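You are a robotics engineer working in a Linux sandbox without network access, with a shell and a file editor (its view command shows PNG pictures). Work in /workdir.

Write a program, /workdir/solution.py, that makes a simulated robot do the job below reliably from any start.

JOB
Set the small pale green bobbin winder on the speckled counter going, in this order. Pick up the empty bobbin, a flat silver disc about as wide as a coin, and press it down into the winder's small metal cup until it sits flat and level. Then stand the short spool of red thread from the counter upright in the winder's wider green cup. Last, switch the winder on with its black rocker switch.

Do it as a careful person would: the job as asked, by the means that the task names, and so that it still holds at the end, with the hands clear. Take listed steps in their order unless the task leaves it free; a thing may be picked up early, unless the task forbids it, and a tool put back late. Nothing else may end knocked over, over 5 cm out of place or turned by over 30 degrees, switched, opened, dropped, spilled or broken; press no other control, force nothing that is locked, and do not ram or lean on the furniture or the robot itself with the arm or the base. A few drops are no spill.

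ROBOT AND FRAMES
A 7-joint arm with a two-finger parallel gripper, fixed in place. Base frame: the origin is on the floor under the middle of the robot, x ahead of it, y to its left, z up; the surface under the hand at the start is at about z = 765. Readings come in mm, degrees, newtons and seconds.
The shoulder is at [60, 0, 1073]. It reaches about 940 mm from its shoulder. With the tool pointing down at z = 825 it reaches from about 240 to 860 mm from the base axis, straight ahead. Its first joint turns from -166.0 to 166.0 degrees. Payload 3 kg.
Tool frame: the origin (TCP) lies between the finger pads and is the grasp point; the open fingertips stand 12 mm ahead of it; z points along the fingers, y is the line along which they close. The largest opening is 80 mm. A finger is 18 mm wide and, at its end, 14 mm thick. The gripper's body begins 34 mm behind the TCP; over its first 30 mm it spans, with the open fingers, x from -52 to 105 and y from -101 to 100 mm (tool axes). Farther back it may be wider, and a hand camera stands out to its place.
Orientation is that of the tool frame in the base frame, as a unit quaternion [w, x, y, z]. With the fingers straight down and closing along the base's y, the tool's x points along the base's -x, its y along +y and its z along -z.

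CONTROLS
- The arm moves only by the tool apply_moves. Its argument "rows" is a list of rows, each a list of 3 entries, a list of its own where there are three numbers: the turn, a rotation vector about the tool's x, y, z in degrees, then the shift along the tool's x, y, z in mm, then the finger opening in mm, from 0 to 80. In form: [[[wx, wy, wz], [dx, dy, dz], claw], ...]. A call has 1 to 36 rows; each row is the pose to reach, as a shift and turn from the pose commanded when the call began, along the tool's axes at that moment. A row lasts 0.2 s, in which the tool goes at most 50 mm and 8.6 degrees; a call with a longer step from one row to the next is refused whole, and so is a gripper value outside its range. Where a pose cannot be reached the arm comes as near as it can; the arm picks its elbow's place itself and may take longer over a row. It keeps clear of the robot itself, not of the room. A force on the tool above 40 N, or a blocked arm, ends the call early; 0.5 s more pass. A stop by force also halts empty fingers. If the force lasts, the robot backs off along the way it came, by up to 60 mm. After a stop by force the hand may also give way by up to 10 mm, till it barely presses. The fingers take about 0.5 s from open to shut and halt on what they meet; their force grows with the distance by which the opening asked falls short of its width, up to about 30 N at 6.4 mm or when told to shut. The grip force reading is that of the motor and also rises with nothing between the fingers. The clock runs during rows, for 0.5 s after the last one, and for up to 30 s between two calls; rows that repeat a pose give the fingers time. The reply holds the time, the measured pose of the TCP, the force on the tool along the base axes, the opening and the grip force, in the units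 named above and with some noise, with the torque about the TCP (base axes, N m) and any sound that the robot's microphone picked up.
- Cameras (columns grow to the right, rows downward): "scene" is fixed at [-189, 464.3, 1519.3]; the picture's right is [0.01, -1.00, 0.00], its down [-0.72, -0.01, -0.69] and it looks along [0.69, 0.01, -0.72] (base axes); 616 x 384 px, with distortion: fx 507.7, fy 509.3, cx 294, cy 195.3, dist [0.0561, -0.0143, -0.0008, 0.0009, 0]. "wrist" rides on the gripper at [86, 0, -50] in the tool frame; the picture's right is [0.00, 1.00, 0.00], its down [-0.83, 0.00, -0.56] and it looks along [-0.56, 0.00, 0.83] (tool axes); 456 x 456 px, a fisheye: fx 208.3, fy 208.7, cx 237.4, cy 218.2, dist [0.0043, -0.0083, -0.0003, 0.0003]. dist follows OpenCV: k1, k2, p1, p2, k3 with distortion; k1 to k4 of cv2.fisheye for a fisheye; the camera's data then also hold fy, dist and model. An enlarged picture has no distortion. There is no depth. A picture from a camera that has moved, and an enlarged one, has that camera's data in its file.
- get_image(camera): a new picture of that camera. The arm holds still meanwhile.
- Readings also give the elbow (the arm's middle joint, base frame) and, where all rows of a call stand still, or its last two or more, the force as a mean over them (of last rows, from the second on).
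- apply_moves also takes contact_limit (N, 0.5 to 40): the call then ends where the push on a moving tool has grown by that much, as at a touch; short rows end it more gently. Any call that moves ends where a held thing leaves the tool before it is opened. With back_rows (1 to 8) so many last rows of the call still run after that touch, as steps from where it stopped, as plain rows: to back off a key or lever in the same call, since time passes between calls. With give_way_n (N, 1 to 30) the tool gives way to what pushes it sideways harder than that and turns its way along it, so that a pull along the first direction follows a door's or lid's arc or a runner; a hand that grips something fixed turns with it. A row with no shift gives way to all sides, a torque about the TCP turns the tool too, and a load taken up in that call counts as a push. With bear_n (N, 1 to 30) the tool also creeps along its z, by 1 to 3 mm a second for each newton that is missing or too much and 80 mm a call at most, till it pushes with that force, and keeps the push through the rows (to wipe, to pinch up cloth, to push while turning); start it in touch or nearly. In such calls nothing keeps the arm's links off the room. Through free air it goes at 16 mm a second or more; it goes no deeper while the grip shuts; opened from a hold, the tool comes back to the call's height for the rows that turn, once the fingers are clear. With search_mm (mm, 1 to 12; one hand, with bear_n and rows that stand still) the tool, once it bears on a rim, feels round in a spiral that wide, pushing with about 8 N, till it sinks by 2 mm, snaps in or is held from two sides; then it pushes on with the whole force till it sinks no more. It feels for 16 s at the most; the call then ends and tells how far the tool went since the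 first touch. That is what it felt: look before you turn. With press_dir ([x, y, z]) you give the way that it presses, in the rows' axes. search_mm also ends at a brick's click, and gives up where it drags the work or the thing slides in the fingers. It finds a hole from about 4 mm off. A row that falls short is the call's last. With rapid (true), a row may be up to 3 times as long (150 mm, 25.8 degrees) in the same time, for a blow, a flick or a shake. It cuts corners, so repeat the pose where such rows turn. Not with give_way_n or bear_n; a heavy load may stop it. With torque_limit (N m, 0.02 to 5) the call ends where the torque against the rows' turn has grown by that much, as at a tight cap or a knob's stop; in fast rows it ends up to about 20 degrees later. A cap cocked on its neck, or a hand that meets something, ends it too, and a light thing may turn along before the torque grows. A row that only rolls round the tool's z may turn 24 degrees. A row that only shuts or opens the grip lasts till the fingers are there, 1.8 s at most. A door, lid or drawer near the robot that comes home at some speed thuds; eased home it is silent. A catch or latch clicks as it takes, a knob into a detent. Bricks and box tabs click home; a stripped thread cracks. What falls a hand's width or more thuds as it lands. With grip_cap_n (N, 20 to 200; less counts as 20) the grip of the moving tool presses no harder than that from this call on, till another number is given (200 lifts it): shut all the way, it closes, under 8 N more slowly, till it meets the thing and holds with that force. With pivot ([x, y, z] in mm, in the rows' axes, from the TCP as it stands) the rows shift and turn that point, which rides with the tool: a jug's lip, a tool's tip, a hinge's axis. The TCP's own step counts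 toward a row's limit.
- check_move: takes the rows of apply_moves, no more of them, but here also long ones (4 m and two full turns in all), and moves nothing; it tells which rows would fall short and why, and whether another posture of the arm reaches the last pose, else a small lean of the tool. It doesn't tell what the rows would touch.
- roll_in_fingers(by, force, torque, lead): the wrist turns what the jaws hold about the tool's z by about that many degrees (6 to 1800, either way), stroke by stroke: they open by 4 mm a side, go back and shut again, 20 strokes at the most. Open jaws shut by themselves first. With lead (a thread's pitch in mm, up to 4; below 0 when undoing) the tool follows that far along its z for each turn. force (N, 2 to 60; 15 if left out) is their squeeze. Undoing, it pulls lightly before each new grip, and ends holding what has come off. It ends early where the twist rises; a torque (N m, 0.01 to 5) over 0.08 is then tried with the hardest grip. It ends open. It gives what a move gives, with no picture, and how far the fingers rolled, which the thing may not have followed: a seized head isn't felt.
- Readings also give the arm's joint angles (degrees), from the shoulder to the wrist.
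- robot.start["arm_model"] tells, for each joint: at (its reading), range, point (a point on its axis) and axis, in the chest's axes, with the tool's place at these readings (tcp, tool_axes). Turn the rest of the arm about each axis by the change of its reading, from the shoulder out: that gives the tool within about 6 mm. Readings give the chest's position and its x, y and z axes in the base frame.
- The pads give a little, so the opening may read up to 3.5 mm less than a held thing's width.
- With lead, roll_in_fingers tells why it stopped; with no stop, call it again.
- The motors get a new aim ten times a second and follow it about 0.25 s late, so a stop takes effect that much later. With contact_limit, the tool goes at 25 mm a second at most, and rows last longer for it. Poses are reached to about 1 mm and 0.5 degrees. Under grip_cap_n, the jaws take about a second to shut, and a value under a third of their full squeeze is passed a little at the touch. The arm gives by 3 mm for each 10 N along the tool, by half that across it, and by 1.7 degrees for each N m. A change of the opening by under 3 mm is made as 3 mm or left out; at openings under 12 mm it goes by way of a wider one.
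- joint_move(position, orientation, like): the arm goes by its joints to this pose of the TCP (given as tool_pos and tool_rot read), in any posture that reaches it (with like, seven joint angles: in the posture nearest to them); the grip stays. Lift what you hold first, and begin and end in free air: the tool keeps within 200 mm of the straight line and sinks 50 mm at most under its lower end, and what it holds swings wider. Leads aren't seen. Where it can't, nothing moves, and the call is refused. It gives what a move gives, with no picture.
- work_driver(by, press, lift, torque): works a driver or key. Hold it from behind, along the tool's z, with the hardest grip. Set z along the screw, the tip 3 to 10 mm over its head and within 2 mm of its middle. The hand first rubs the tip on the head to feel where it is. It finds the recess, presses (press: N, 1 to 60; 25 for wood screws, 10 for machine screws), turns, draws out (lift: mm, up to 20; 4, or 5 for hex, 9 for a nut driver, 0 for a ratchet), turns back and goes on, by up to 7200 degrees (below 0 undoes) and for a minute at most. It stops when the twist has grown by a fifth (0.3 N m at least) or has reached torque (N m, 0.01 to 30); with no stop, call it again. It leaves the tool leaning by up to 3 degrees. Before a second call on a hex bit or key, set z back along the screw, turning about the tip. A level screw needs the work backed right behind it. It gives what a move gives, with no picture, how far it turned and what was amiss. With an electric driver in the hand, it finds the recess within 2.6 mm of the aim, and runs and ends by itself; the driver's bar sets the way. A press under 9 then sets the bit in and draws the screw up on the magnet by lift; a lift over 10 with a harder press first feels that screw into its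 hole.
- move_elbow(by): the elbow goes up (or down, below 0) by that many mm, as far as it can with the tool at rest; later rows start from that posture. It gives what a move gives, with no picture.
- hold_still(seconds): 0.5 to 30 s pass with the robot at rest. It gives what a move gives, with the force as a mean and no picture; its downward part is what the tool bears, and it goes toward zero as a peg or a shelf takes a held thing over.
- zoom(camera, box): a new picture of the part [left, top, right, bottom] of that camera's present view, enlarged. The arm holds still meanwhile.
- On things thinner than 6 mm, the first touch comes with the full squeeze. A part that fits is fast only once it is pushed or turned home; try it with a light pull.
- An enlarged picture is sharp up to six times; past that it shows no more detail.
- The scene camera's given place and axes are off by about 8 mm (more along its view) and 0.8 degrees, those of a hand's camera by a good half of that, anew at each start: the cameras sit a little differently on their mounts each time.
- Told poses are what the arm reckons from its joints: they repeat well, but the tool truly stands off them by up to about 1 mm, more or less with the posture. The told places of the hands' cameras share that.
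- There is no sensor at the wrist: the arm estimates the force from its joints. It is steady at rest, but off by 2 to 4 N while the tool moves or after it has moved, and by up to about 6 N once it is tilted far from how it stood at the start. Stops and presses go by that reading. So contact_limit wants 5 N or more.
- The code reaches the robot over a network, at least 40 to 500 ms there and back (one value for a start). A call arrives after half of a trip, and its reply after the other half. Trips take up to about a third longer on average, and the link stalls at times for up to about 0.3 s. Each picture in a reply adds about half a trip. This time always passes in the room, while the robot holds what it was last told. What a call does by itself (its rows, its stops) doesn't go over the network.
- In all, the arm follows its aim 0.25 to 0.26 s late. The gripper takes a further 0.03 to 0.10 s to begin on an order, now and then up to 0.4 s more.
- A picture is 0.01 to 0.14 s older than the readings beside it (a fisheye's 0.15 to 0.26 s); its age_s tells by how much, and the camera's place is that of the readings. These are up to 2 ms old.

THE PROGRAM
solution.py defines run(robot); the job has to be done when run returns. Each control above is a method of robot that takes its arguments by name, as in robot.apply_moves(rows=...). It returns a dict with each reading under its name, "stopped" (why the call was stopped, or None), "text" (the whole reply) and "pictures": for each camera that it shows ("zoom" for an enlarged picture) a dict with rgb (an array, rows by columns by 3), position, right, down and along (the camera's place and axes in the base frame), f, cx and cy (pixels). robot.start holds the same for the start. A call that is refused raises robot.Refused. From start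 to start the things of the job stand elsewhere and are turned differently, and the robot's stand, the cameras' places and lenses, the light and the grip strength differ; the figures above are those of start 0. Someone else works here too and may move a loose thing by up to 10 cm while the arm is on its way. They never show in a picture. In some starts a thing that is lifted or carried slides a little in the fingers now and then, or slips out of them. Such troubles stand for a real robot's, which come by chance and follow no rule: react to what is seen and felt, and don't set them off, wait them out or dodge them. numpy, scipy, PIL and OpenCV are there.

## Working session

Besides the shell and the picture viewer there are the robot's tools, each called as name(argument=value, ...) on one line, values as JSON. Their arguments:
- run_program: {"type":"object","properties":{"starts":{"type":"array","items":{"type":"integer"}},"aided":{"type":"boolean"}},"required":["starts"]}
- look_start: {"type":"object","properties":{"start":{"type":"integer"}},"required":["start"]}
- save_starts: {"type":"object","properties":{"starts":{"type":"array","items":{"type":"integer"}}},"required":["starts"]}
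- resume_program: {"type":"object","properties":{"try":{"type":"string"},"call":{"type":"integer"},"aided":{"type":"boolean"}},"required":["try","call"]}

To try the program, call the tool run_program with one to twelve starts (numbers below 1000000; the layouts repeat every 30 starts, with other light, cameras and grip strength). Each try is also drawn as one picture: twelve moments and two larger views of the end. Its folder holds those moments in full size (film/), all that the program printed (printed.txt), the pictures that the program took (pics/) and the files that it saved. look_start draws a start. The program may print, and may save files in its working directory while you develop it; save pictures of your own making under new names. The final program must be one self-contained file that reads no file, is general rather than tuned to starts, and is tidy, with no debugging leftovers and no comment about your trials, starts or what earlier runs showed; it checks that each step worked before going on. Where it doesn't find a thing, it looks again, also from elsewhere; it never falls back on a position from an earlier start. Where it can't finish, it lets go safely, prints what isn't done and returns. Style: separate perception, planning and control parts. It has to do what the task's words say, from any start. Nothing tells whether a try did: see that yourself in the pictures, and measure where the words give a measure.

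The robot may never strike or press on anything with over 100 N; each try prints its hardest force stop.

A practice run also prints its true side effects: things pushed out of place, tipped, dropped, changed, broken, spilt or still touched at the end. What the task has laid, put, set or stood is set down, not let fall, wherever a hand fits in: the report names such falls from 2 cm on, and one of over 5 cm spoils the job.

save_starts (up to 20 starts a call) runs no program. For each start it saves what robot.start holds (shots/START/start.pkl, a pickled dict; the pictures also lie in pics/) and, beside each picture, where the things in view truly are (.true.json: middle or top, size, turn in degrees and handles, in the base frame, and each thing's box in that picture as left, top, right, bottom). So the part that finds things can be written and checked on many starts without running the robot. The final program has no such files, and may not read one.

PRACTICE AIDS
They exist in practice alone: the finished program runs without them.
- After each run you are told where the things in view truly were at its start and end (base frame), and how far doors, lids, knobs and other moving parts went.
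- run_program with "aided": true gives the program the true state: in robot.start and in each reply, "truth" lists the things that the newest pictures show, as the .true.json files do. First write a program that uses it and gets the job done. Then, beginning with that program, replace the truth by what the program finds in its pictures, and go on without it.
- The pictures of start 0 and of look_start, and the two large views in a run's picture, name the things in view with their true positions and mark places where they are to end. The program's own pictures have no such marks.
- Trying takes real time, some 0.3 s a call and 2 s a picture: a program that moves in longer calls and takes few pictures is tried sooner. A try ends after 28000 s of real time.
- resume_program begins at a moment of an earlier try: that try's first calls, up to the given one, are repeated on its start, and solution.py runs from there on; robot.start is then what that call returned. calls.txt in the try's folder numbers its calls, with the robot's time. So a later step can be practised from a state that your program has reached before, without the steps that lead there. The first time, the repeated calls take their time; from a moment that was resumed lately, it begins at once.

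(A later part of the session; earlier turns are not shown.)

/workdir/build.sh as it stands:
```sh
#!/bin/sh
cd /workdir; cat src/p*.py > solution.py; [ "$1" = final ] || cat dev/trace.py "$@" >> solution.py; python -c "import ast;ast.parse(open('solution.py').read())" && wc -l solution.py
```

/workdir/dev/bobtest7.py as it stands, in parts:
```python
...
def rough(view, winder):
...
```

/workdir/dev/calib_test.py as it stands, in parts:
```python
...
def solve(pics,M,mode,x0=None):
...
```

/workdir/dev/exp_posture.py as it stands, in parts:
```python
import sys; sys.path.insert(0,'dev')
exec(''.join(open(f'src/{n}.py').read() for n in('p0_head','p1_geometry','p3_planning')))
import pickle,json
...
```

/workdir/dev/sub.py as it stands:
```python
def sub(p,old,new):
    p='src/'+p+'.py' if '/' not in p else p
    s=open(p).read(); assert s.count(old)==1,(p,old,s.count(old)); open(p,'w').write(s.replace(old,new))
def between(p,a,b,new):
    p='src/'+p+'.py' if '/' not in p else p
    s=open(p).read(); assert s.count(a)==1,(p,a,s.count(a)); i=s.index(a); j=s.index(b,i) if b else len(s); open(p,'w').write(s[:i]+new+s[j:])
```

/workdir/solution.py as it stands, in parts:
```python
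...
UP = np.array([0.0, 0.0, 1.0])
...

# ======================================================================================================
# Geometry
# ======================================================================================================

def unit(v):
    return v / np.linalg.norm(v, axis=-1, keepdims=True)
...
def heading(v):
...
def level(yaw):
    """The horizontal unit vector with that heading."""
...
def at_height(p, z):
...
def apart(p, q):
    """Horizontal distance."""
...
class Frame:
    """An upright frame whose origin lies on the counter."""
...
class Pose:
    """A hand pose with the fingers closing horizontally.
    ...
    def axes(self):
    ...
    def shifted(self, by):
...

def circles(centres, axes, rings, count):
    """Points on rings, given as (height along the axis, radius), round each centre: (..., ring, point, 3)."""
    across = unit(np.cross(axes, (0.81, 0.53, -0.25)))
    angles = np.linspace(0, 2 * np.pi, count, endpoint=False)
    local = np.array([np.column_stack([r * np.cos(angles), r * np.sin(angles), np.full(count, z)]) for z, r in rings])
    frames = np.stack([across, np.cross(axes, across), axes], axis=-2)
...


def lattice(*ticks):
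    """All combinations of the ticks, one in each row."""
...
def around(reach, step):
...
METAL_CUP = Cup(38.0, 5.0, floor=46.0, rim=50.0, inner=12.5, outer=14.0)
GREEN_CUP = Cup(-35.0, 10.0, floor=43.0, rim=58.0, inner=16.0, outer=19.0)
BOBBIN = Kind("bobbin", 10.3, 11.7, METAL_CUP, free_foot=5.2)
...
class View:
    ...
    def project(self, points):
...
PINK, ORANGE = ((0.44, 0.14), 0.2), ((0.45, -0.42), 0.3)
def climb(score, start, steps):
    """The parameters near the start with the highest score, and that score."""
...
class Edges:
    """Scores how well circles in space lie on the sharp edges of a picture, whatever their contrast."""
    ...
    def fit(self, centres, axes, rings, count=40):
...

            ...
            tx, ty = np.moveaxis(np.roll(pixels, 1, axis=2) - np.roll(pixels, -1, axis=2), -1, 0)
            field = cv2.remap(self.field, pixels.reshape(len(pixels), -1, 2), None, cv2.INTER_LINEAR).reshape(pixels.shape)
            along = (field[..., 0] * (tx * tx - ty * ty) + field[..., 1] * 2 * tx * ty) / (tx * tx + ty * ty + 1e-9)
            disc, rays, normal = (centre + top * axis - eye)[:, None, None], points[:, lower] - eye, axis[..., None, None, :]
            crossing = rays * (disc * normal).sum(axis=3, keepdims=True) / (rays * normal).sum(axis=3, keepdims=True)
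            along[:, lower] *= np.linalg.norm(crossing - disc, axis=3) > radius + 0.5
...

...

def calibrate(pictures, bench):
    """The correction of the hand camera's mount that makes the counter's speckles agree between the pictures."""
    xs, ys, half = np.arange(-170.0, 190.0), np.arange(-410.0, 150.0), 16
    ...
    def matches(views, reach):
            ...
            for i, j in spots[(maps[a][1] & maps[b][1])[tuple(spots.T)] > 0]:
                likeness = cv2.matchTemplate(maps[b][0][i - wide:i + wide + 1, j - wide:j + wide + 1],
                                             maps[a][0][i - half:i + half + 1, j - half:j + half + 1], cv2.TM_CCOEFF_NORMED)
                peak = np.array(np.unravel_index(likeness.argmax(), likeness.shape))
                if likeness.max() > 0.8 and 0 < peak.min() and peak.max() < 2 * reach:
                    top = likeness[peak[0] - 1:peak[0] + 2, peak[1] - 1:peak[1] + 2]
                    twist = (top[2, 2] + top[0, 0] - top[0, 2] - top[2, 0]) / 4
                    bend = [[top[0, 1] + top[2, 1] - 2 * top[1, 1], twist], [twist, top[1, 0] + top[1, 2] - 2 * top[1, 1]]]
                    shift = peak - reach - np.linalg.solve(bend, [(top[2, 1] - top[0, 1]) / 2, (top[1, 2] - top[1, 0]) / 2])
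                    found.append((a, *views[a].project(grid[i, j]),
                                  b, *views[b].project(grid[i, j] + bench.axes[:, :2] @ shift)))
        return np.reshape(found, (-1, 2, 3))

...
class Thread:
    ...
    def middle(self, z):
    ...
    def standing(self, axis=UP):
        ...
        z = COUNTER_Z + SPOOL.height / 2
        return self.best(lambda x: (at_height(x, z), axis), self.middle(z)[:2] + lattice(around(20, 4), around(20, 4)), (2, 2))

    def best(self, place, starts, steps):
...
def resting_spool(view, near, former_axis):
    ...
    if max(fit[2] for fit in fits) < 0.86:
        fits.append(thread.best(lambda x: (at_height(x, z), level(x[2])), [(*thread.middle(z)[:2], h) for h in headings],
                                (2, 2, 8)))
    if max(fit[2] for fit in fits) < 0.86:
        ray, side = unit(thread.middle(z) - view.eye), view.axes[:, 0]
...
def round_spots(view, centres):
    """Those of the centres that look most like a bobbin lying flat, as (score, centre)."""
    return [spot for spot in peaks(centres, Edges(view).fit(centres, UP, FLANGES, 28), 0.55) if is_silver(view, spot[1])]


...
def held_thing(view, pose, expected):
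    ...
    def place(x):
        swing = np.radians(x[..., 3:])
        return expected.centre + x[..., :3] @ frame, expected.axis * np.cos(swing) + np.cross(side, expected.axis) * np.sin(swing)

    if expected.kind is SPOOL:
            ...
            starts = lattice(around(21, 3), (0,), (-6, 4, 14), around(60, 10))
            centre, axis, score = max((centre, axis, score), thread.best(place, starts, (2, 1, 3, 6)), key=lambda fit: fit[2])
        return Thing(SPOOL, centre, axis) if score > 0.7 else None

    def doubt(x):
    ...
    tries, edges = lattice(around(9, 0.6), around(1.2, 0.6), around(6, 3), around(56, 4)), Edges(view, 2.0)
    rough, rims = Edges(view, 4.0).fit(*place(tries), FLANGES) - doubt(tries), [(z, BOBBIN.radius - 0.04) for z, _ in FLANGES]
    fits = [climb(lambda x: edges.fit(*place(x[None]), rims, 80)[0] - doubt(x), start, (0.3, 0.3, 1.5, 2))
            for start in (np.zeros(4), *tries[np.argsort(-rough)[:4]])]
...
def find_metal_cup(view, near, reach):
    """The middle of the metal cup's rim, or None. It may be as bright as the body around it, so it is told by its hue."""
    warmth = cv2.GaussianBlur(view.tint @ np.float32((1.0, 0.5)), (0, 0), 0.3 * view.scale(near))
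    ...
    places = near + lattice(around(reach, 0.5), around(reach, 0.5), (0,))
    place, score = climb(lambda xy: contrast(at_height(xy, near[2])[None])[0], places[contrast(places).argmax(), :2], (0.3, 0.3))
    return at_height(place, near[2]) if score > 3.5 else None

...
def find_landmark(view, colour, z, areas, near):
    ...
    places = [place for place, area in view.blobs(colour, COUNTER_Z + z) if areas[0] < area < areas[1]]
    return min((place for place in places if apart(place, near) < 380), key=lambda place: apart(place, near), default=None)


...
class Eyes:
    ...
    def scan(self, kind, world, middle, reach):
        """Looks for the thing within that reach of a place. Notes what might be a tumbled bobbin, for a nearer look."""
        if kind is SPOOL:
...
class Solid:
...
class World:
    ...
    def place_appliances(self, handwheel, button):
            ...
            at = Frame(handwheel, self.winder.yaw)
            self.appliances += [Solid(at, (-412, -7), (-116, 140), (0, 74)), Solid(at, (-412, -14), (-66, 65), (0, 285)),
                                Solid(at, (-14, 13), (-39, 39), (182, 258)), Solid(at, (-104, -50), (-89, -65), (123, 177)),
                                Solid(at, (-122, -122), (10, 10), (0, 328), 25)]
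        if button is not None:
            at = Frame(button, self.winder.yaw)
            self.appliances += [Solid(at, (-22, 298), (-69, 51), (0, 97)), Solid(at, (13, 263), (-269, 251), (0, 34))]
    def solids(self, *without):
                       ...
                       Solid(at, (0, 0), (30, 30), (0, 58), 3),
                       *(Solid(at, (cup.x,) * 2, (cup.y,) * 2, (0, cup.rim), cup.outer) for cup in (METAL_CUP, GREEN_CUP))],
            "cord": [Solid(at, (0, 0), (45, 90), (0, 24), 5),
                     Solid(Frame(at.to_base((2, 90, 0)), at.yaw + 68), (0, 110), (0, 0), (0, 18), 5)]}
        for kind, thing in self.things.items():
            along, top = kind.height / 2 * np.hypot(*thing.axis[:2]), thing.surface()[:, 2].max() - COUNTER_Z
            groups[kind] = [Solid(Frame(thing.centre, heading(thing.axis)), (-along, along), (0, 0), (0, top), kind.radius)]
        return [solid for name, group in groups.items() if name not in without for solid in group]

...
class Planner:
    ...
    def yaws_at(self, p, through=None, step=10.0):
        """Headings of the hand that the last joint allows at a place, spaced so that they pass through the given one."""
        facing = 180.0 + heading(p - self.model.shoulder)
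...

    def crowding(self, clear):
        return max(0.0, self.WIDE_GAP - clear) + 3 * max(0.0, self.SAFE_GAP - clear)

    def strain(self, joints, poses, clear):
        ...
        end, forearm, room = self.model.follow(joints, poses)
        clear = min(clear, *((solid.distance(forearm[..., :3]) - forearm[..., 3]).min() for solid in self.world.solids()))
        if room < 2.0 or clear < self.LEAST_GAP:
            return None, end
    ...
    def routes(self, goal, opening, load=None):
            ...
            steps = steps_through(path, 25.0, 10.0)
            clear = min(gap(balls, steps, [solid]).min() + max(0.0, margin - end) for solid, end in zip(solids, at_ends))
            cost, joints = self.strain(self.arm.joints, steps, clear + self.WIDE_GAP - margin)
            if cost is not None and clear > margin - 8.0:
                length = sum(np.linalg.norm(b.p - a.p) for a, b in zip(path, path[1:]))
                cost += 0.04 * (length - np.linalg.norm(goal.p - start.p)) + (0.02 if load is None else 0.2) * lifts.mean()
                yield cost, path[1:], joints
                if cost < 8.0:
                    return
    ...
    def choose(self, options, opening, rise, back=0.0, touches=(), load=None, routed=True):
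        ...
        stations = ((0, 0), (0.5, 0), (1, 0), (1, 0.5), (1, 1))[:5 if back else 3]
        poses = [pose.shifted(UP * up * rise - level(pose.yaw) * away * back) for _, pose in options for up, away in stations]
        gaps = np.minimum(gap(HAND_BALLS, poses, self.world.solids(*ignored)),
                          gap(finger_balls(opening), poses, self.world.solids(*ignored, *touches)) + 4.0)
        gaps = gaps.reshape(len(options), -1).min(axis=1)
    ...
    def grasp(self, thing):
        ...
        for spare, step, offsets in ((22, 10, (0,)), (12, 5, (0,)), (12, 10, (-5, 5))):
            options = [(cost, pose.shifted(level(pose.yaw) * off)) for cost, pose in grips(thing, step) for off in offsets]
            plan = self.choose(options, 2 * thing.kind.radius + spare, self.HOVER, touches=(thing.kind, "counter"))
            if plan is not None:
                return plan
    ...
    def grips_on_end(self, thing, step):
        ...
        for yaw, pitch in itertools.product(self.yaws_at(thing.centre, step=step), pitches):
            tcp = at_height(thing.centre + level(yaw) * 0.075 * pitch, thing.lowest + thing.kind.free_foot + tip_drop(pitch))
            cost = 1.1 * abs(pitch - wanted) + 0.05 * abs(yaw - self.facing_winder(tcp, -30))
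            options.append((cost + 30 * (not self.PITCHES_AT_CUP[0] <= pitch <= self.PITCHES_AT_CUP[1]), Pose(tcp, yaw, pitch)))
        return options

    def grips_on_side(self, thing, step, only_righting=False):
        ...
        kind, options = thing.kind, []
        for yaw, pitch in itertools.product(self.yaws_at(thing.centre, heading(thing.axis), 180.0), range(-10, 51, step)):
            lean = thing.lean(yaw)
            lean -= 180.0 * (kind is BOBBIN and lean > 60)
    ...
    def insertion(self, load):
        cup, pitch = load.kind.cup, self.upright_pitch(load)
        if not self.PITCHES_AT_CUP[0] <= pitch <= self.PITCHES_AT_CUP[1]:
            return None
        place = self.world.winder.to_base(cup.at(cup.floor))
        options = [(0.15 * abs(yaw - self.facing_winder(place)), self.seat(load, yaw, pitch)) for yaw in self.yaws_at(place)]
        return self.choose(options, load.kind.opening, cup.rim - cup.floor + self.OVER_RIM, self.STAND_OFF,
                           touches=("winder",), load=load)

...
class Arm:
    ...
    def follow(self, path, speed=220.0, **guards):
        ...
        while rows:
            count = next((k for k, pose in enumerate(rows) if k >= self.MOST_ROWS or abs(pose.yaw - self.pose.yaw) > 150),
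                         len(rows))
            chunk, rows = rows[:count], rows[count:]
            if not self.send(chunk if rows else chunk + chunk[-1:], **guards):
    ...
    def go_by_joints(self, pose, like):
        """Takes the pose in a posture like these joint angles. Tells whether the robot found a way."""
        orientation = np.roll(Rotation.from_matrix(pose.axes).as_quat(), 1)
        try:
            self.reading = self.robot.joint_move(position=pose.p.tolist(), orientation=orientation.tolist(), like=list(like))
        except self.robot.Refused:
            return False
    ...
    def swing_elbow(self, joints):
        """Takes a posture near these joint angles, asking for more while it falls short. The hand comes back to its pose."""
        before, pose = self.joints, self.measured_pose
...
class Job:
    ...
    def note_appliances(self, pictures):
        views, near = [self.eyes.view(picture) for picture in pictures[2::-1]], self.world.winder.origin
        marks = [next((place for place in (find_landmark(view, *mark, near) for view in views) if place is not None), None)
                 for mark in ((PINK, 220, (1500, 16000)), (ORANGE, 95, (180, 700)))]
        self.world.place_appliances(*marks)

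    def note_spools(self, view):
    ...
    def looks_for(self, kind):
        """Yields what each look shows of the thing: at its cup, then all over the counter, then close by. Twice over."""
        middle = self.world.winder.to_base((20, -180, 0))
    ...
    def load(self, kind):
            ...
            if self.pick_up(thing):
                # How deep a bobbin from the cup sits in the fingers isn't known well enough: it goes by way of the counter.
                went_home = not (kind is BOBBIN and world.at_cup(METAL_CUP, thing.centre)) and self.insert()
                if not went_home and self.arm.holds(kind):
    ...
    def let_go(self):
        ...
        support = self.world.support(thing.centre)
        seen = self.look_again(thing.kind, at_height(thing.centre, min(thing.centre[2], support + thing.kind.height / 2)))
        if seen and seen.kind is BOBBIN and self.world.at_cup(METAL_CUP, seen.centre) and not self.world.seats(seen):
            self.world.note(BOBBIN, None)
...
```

```bash
cd /workdir && cp solution.py old/before_tidy.py && cp -r src old/src_before_tidy && cat > dev/tidy1.py <<'EOF'
import sys; sys.path.insert(0,'dev')
from sub import *
sub('p1_geometry',"angle)]\n\n\n\ndef circles","angle)]\n\n\ndef circles")
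sub('p3_planning',"\n# ======================================================================================================\n# Planning\n","\n\n# ======================================================================================================\n# Planning\n")
f='p2b_find'
sub(f,"""            field = cv2.remap(self.field, pixels.reshape(len(pixels), -1, 2), None, cv2.INTER_LINEAR).reshape(pixels.shape)
""","""            field = cv2.remap(self.field, pixels.reshape(len(pixels), -1, 2), None, cv2.INTER_LINEAR)
            field = field.reshape(pixels.shape)
""")
sub(f,"""            disc, rays, normal = (centre + top * axis - eye)[:, None, None], points[:, lower] - eye, axis[..., None, None, :]
""","""            disc, normal = (centre + top * axis - eye)[:, None, None], axis[..., None, None, :]
            rays = points[:, lower] - eye
""")
sub(f,"""                likeness = cv2.matchTemplate(maps[b][0][i - wide:i + wide + 1, j - wide:j + wide + 1],
                                             maps[a][0][i - half:i + half + 1, j - half:j + half + 1], cv2.TM_CCOEFF_NORMED)
                peak = np.array(np.unravel_index(likeness.argmax(), likeness.shape))
                if likeness.max() > 0.8 and 0 < peak.min() and peak.max() < 2 * reach:
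                    top = likeness[peak[0] - 1:peak[0] + 2, peak[1] - 1:peak[1] + 2]
                    twist = (top[2, 2] + top[0, 0] - top[0, 2] - top[2, 0]) / 4
                    bend = [[top[0, 1] + top[2, 1] - 2 * top[1, 1], twist], [twist, top[1, 0] + top[1, 2] - 2 * top[1, 1]]]
                    shift = peak - reach - np.linalg.solve(bend, [(top[2, 1] - top[0, 1]) / 2, (top[1, 2] - top[1, 0]) / 2])
                    found.append((a, *views[a].project(grid[i, j]),
                                  b, *views[b].project(grid[i, j] + bench.axes[:, :2] @ shift)))
""","""                shift = patch_shift(maps[a][0][i - half:i + half + 1, j - half:j + half + 1],
                                    maps[b][0][i - wide:i + wide + 1, j - wide:j + wide + 1])
                if shift is not None:
                    found.append((a, *views[a].project(grid[i, j]),
                                  b, *views[b].project(grid[i, j] + bench.axes[:, :2] @ shift)))
""")
sub(f,"""def calibrate(pictures, bench):
""",'''def patch_shift(patch, window):
    """How far from the middle of a square window the patch lies in it, to a part of a pixel; or None."""
    likeness = cv2.matchTemplate(window, patch, cv2.TM_CCOEFF_NORMED)
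    peak, reach = np.array(np.unravel_index(likeness.argmax(), likeness.shape)), len(likeness) // 2
    if not (likeness.max() > 0.8 and 0 < peak.min() and peak.max() < 2 * reach):
        return None
    top = likeness[peak[0] - 1:peak[0] + 2, peak[1] - 1:peak[1] + 2]
    twist = (top[2, 2] + top[0, 0] - top[0, 2] - top[2, 0]) / 4
    bend = [[top[0, 1] + top[2, 1] - 2 * top[1, 1], twist], [twist, top[1, 0] + top[1, 2] - 2 * top[1, 1]]]
    return peak - reach - np.linalg.solve(bend, [(top[2, 1] - top[0, 1]) / 2, (top[1, 2] - top[1, 0]) / 2])


def calibrate(pictures, bench):
''')
f='p2c_spool'
sub(f,"""        return self.best(lambda x: (at_height(x, z), axis), self.middle(z)[:2] + lattice(around(20, 4), around(20, 4)), (2, 2))
""","""        starts = self.middle(z)[:2] + lattice(around(20, 4), around(20, 4))
        return self.best(lambda x: (at_height(x, z), axis), starts, (2, 2))
""")
sub(f,"""        fits.append(thread.best(lambda x: (at_height(x, z), level(x[2])), [(*thread.middle(z)[:2], h) for h in headings],
                                (2, 2, 8)))
""","""        starts = [(*thread.middle(z)[:2], h) for h in headings]
        fits.append(thread.best(lambda x: (at_height(x, z), level(x[2])), starts, (2, 2, 8)))
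""")
sub(f,"""    return [spot for spot in peaks(centres, Edges(view).fit(centres, UP, FLANGES, 28), 0.55) if is_silver(view, spot[1])]
""","""    spots = peaks(centres, Edges(view).fit(centres, UP, FLANGES, 28), 0.55)
    return [spot for spot in spots if is_silver(view, spot[1])]
""")
sub(f,"""        return expected.centre + x[..., :3] @ frame, expected.axis * np.cos(swing) + np.cross(side, expected.axis) * np.sin(swing)
""","""        return (expected.centre + x[..., :3] @ frame,
                expected.axis * np.cos(swing) + np.cross(side, expected.axis) * np.sin(swing))
""")
sub(f,"""            centre, axis, score = max((centre, axis, score), thread.best(place, starts, (2, 1, 3, 6)), key=lambda fit: fit[2])
""","""            centre, axis, score = max((centre, axis, score), thread.best(place, starts, (2, 1, 3, 6)),
                                      key=lambda fit: fit[2])
""")
sub(f,"""    rough, rims = Edges(view, 4.0).fit(*place(tries), FLANGES) - doubt(tries), [(z, BOBBIN.radius - 0.04) for z, _ in FLANGES]
""","""    rough = Edges(view, 4.0).fit(*place(tries), FLANGES) - doubt(tries)
    rims = [(z, BOBBIN.radius - 0.04) for z, _ in FLANGES]
""")
sub(f,'''"""The middle of the metal cup's rim, or None. It may be as bright as the body around it, so it is told by its hue."""''','''"""The middle of the metal cup's rim, or None. It may be as bright as the body, so it is told by its hue."""''')
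sub(f,"""    place, score = climb(lambda xy: contrast(at_height(xy, near[2])[None])[0], places[contrast(places).argmax(), :2], (0.3, 0.3))
""","""    rough = places[contrast(places).argmax()]
    place, score = climb(lambda xy: contrast(at_height(xy, near[2])[None])[0], rough[:2], (0.3, 0.3))
""")
sub(f,"""    return min((place for place in places if apart(place, near) < 380), key=lambda place: apart(place, near), default=None)
""","""    nearest = min(places, key=lambda place: apart(place, near), default=None)
    return nearest if places and apart(nearest, near) < 380 else None
""")
f='p2d_eyes'
sub(f,'''"""Looks for the thing within that reach of a place. Notes what might be a tumbled bobbin, for a nearer look."""''','''"""Looks for the thing within reach of a place. Notes what might be a tumbled bobbin, for a nearer look."""''')
f='p3_planning'
sub(f,"""            self.appliances += [Solid(at, (-412, -7), (-116, 140), (0, 74)), Solid(at, (-412, -14), (-66, 65), (0, 285)),
                                Solid(at, (-14, 13), (-39, 39), (182, 258)), Solid(at, (-104, -50), (-89, -65), (123, 177)),
                                Solid(at, (-122, -122), (10, 10), (0, 328), 25)]
""","""            self.appliances += [
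                Solid(at, (-412, -7), (-116, 140), (0, 74)), Solid(at, (-412, -14), (-66, 65), (0, 285)),
                Solid(at, (-14, 13), (-39, 39), (182, 258)), Solid(at, (-104, -50), (-89, -65), (123, 177)),
                Solid(at, (-122, -122), (10, 10), (0, 328), 25)]
""")
sub(f,"""                       *(Solid(at, (cup.x,) * 2, (cup.y,) * 2, (0, cup.rim), cup.outer) for cup in (METAL_CUP, GREEN_CUP))],
""","""                       *(Solid(at, (cup.x,) * 2, (cup.y,) * 2, (0, cup.rim), cup.outer)
                         for cup in (METAL_CUP, GREEN_CUP))],
""")
sub(f,"""            groups[kind] = [Solid(Frame(thing.centre, heading(thing.axis)), (-along, along), (0, 0), (0, top), kind.radius)]
""","""            frame = Frame(thing.centre, heading(thing.axis))
            groups[kind] = [Solid(frame, (-along, along), (0, 0), (0, top), kind.radius)]
""")
f='p3b_planner'
sub(f,'''"""Headings of the hand that the last joint allows at a place, spaced so that they pass through the given one."""''','''"""Headings of the hand that the last joint allows at a place, spaced so that the given one is among them."""''')
sub(f,"""        clear = min(clear, *((solid.distance(forearm[..., :3]) - forearm[..., 3]).min() for solid in self.world.solids()))
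""","""        for solid in self.world.solids():
            clear = min(clear, (solid.distance(forearm[..., :3]) - forearm[..., 3]).min())
""")
sub(f,"""            clear = min(gap(balls, steps, [solid]).min() + max(0.0, margin - end) for solid, end in zip(solids, at_ends))
""","""            clear = min(gap(balls, steps, [solid]).min() + max(0.0, margin - end)
                        for solid, end in zip(solids, at_ends))
""")
sub(f,"""                cost += 0.04 * (length - np.linalg.norm(goal.p - start.p)) + (0.02 if load is None else 0.2) * lifts.mean()
""","""                cost += 0.04 * (length - np.linalg.norm(goal.p - start.p))
                cost += (0.02 if load is None else 0.2) * lifts.mean()
""")
sub(f,"""        poses = [pose.shifted(UP * up * rise - level(pose.yaw) * away * back) for _, pose in options for up, away in stations]
""","""        poses = [pose.shifted(UP * up * rise - level(pose.yaw) * away * back)
                 for _, pose in options for up, away in stations]
""")
sub(f,"""            options = [(cost, pose.shifted(level(pose.yaw) * off)) for cost, pose in grips(thing, step) for off in offsets]
""","""            options = [(cost, pose.shifted(level(pose.yaw) * off))
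                       for cost, pose in grips(thing, step) for off in offsets]
""")
sub(f,"""            tcp = at_height(thing.centre + level(yaw) * 0.075 * pitch, thing.lowest + thing.kind.free_foot + tip_drop(pitch))
            cost = 1.1 * abs(pitch - wanted) + 0.05 * abs(yaw - self.facing_winder(tcp, -30))
            options.append((cost + 30 * (not self.PITCHES_AT_CUP[0] <= pitch <= self.PITCHES_AT_CUP[1]), Pose(tcp, yaw, pitch)))
""","""            z = thing.lowest + thing.kind.free_foot + tip_drop(pitch)
            tcp = at_height(thing.centre + level(yaw) * 0.075 * pitch, z)
            cost = 1.1 * abs(pitch - wanted) + 0.05 * abs(yaw - self.facing_winder(tcp, -30))
            options.append((cost + 30 * (not self.suits_cup(pitch)), Pose(tcp, yaw, pitch)))
""")
sub(f,"""        if not self.PITCHES_AT_CUP[0] <= pitch <= self.PITCHES_AT_CUP[1]:
""","""        if not self.suits_cup(pitch):
""")
sub(f,"""    def crowding(self, clear):
""","""    def suits_cup(self, pitch):
        return self.PITCHES_AT_CUP[0] <= pitch <= self.PITCHES_AT_CUP[1]

    def crowding(self, clear):
""")
sub(f,"""        for yaw, pitch in itertools.product(self.yaws_at(thing.centre, heading(thing.axis), 180.0), range(-10, 51, step)):
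""","""        yaws = self.yaws_at(thing.centre, heading(thing.axis), 180.0)
        for yaw, pitch in itertools.product(yaws, range(-10, 51, step)):
""")
sub(f,"""        options = [(0.15 * abs(yaw - self.facing_winder(place)), self.seat(load, yaw, pitch)) for yaw in self.yaws_at(place)]
""","""        options = [(0.15 * abs(yaw - self.facing_winder(place)), self.seat(load, yaw, pitch))
                   for yaw in self.yaws_at(place)]
""")
f='p4_control'
sub(f,"""            count = next((k for k, pose in enumerate(rows) if k >= self.MOST_ROWS or abs(pose.yaw - self.pose.yaw) > 150),
                         len(rows))
""","""            count = next((k for k, pose in enumerate(rows)
                          if k >= self.MOST_ROWS or abs(pose.yaw - self.pose.yaw) > 150), len(rows))
""")
sub(f,"""        orientation = np.roll(Rotation.from_matrix(pose.axes).as_quat(), 1)
        try:
            self.reading = self.robot.joint_move(position=pose.p.tolist(), orientation=orientation.tolist(), like=list(like))
""","""        orientation = np.roll(Rotation.from_matrix(pose.axes).as_quat(), 1).tolist()
        try:
            self.reading = self.robot.joint_move(position=pose.p.tolist(), orientation=orientation, like=list(like))
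""")
sub(f,'''"""Takes a posture near these joint angles, asking for more while it falls short. The hand comes back to its pose."""''','''"""Takes a posture near these joint angles, asking for more while it falls short. The hand keeps its pose."""''')
f='p5_task'
sub(f,"""        marks = [next((place for place in (find_landmark(view, *mark, near) for view in views) if place is not None), None)
                 for mark in ((PINK, 220, (1500, 16000)), (ORANGE, 95, (180, 700)))]
        self.world.place_appliances(*marks)
""","""
        def first_seen(*mark):
            places = (find_landmark(view, *mark, near) for view in views)
            return next((place for place in places if place is not None), None)

        self.world.place_appliances(handwheel=first_seen(PINK, 220, (1500, 16000)),
                                    button=first_seen(ORANGE, 95, (180, 700)))
""")
sub(f,'''"""Yields what each look shows of the thing: at its cup, then all over the counter, then close by. Twice over."""''','''"""Yields what each look shows of the thing: at its cup, all over the counter, then close by. Twice over."""''')
sub(f,"""                # How deep a bobbin from the cup sits in the fingers isn't known well enough: it goes by way of the counter.
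""","""                # It isn't known how deep a bobbin from the cup sits in the fingers, so it goes by way of the counter.
""")
sub(f,"""        seen = self.look_again(thing.kind, at_height(thing.centre, min(thing.centre[2], support + thing.kind.height / 2)))
""","""        expected = at_height(thing.centre, min(thing.centre[2], support + thing.kind.height / 2))
        seen = self.look_again(thing.kind, expected)
""")
EOF
python dev/tidy1.py && ./build.sh final && awk 'length>120{print FILENAME":"FNR": "length}' src/*.py
python - <<'EOF'
import ast,re,collections
s=open('/workdir/solution.py').read(); t=ast.parse(s)
names=set()
for n in ast.walk(t):
    if isinstance(n,(ast.FunctionDef,ast.ClassDef)): names.add(n.name)
    if isinstance(n,ast.Name) and isinstance(n.ctx,ast.Store): names.add(n.id)
    if isinstance(n,ast.Attribute) and isinstance(n.ctx,ast.Store): names.add(n.attr)
    if isinstance(n,ast.alias): names.add(n.asname or n.name)
    if isinstance(n,ast.arg): names.add(n.arg)
print([n for n in names if len(re.findall(r'\b%s\b'%n,s))<2])
print(re.findall(r'\n\n\n\n',s))
EOF
```

```text
1719 solution.py
src/p2d_eyes.py:115: 121
['run']
['\n\n\n\n']
```

```bash
cd /workdir && sed -n 115p src/p2d_eyes.py; python - <<'EOF'
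s=open('/workdir/solution.py').read()
i=s.index('\n\n\n\n'); print(repr(s[i-100:i+200]))
EOF
```

```text
            places = [place for place in self.spool_candidates(self.look(), world) if apart(place, middle) < reach * 1.5]
', slack if np.linalg.norm(error[:3]) < 0.01 else -90.0)\n        return joints, np.array(balls), room\n\n\n\n@dataclass(frozen=True, eq=False)\nclass Plan:\n    """A working pose, and the route to the place from which the hand enters it."""\n    pose: Pose\n    route: list\n    opening: float\n    cost: float\n'
```

```bash
cd /workdir && python - <<'EOF'
import sys; sys.path.insert(0,'dev')
from sub import *
sub('p2d_eyes',"""            places = [place for place in self.spool_candidates(self.look(), world) if apart(place, middle) < reach * 1.5]
""","""            places = [place for place in self.spool_candidates(self.look(), world)
                      if apart(place, middle) < reach * 1.5]
""")
s=open('src/p3_planning.py').read(); open('src/p3_planning.py','w').write(s.rstrip('\n')+'\n')
EOF
./build.sh final; awk 'length>120' solution.py; grep -c '' solution.py; grep -n "import" solution.py
```

```text
1719 solution.py
1719
6:import heapq
7:import itertools
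8:from dataclasses import dataclass, replace
9:from functools import cached_property
11:import cv2
12:import numpy as np
13:from scipy.optimize import least_squares, minimize
14:from scipy.spatial.transform import Rotation
```

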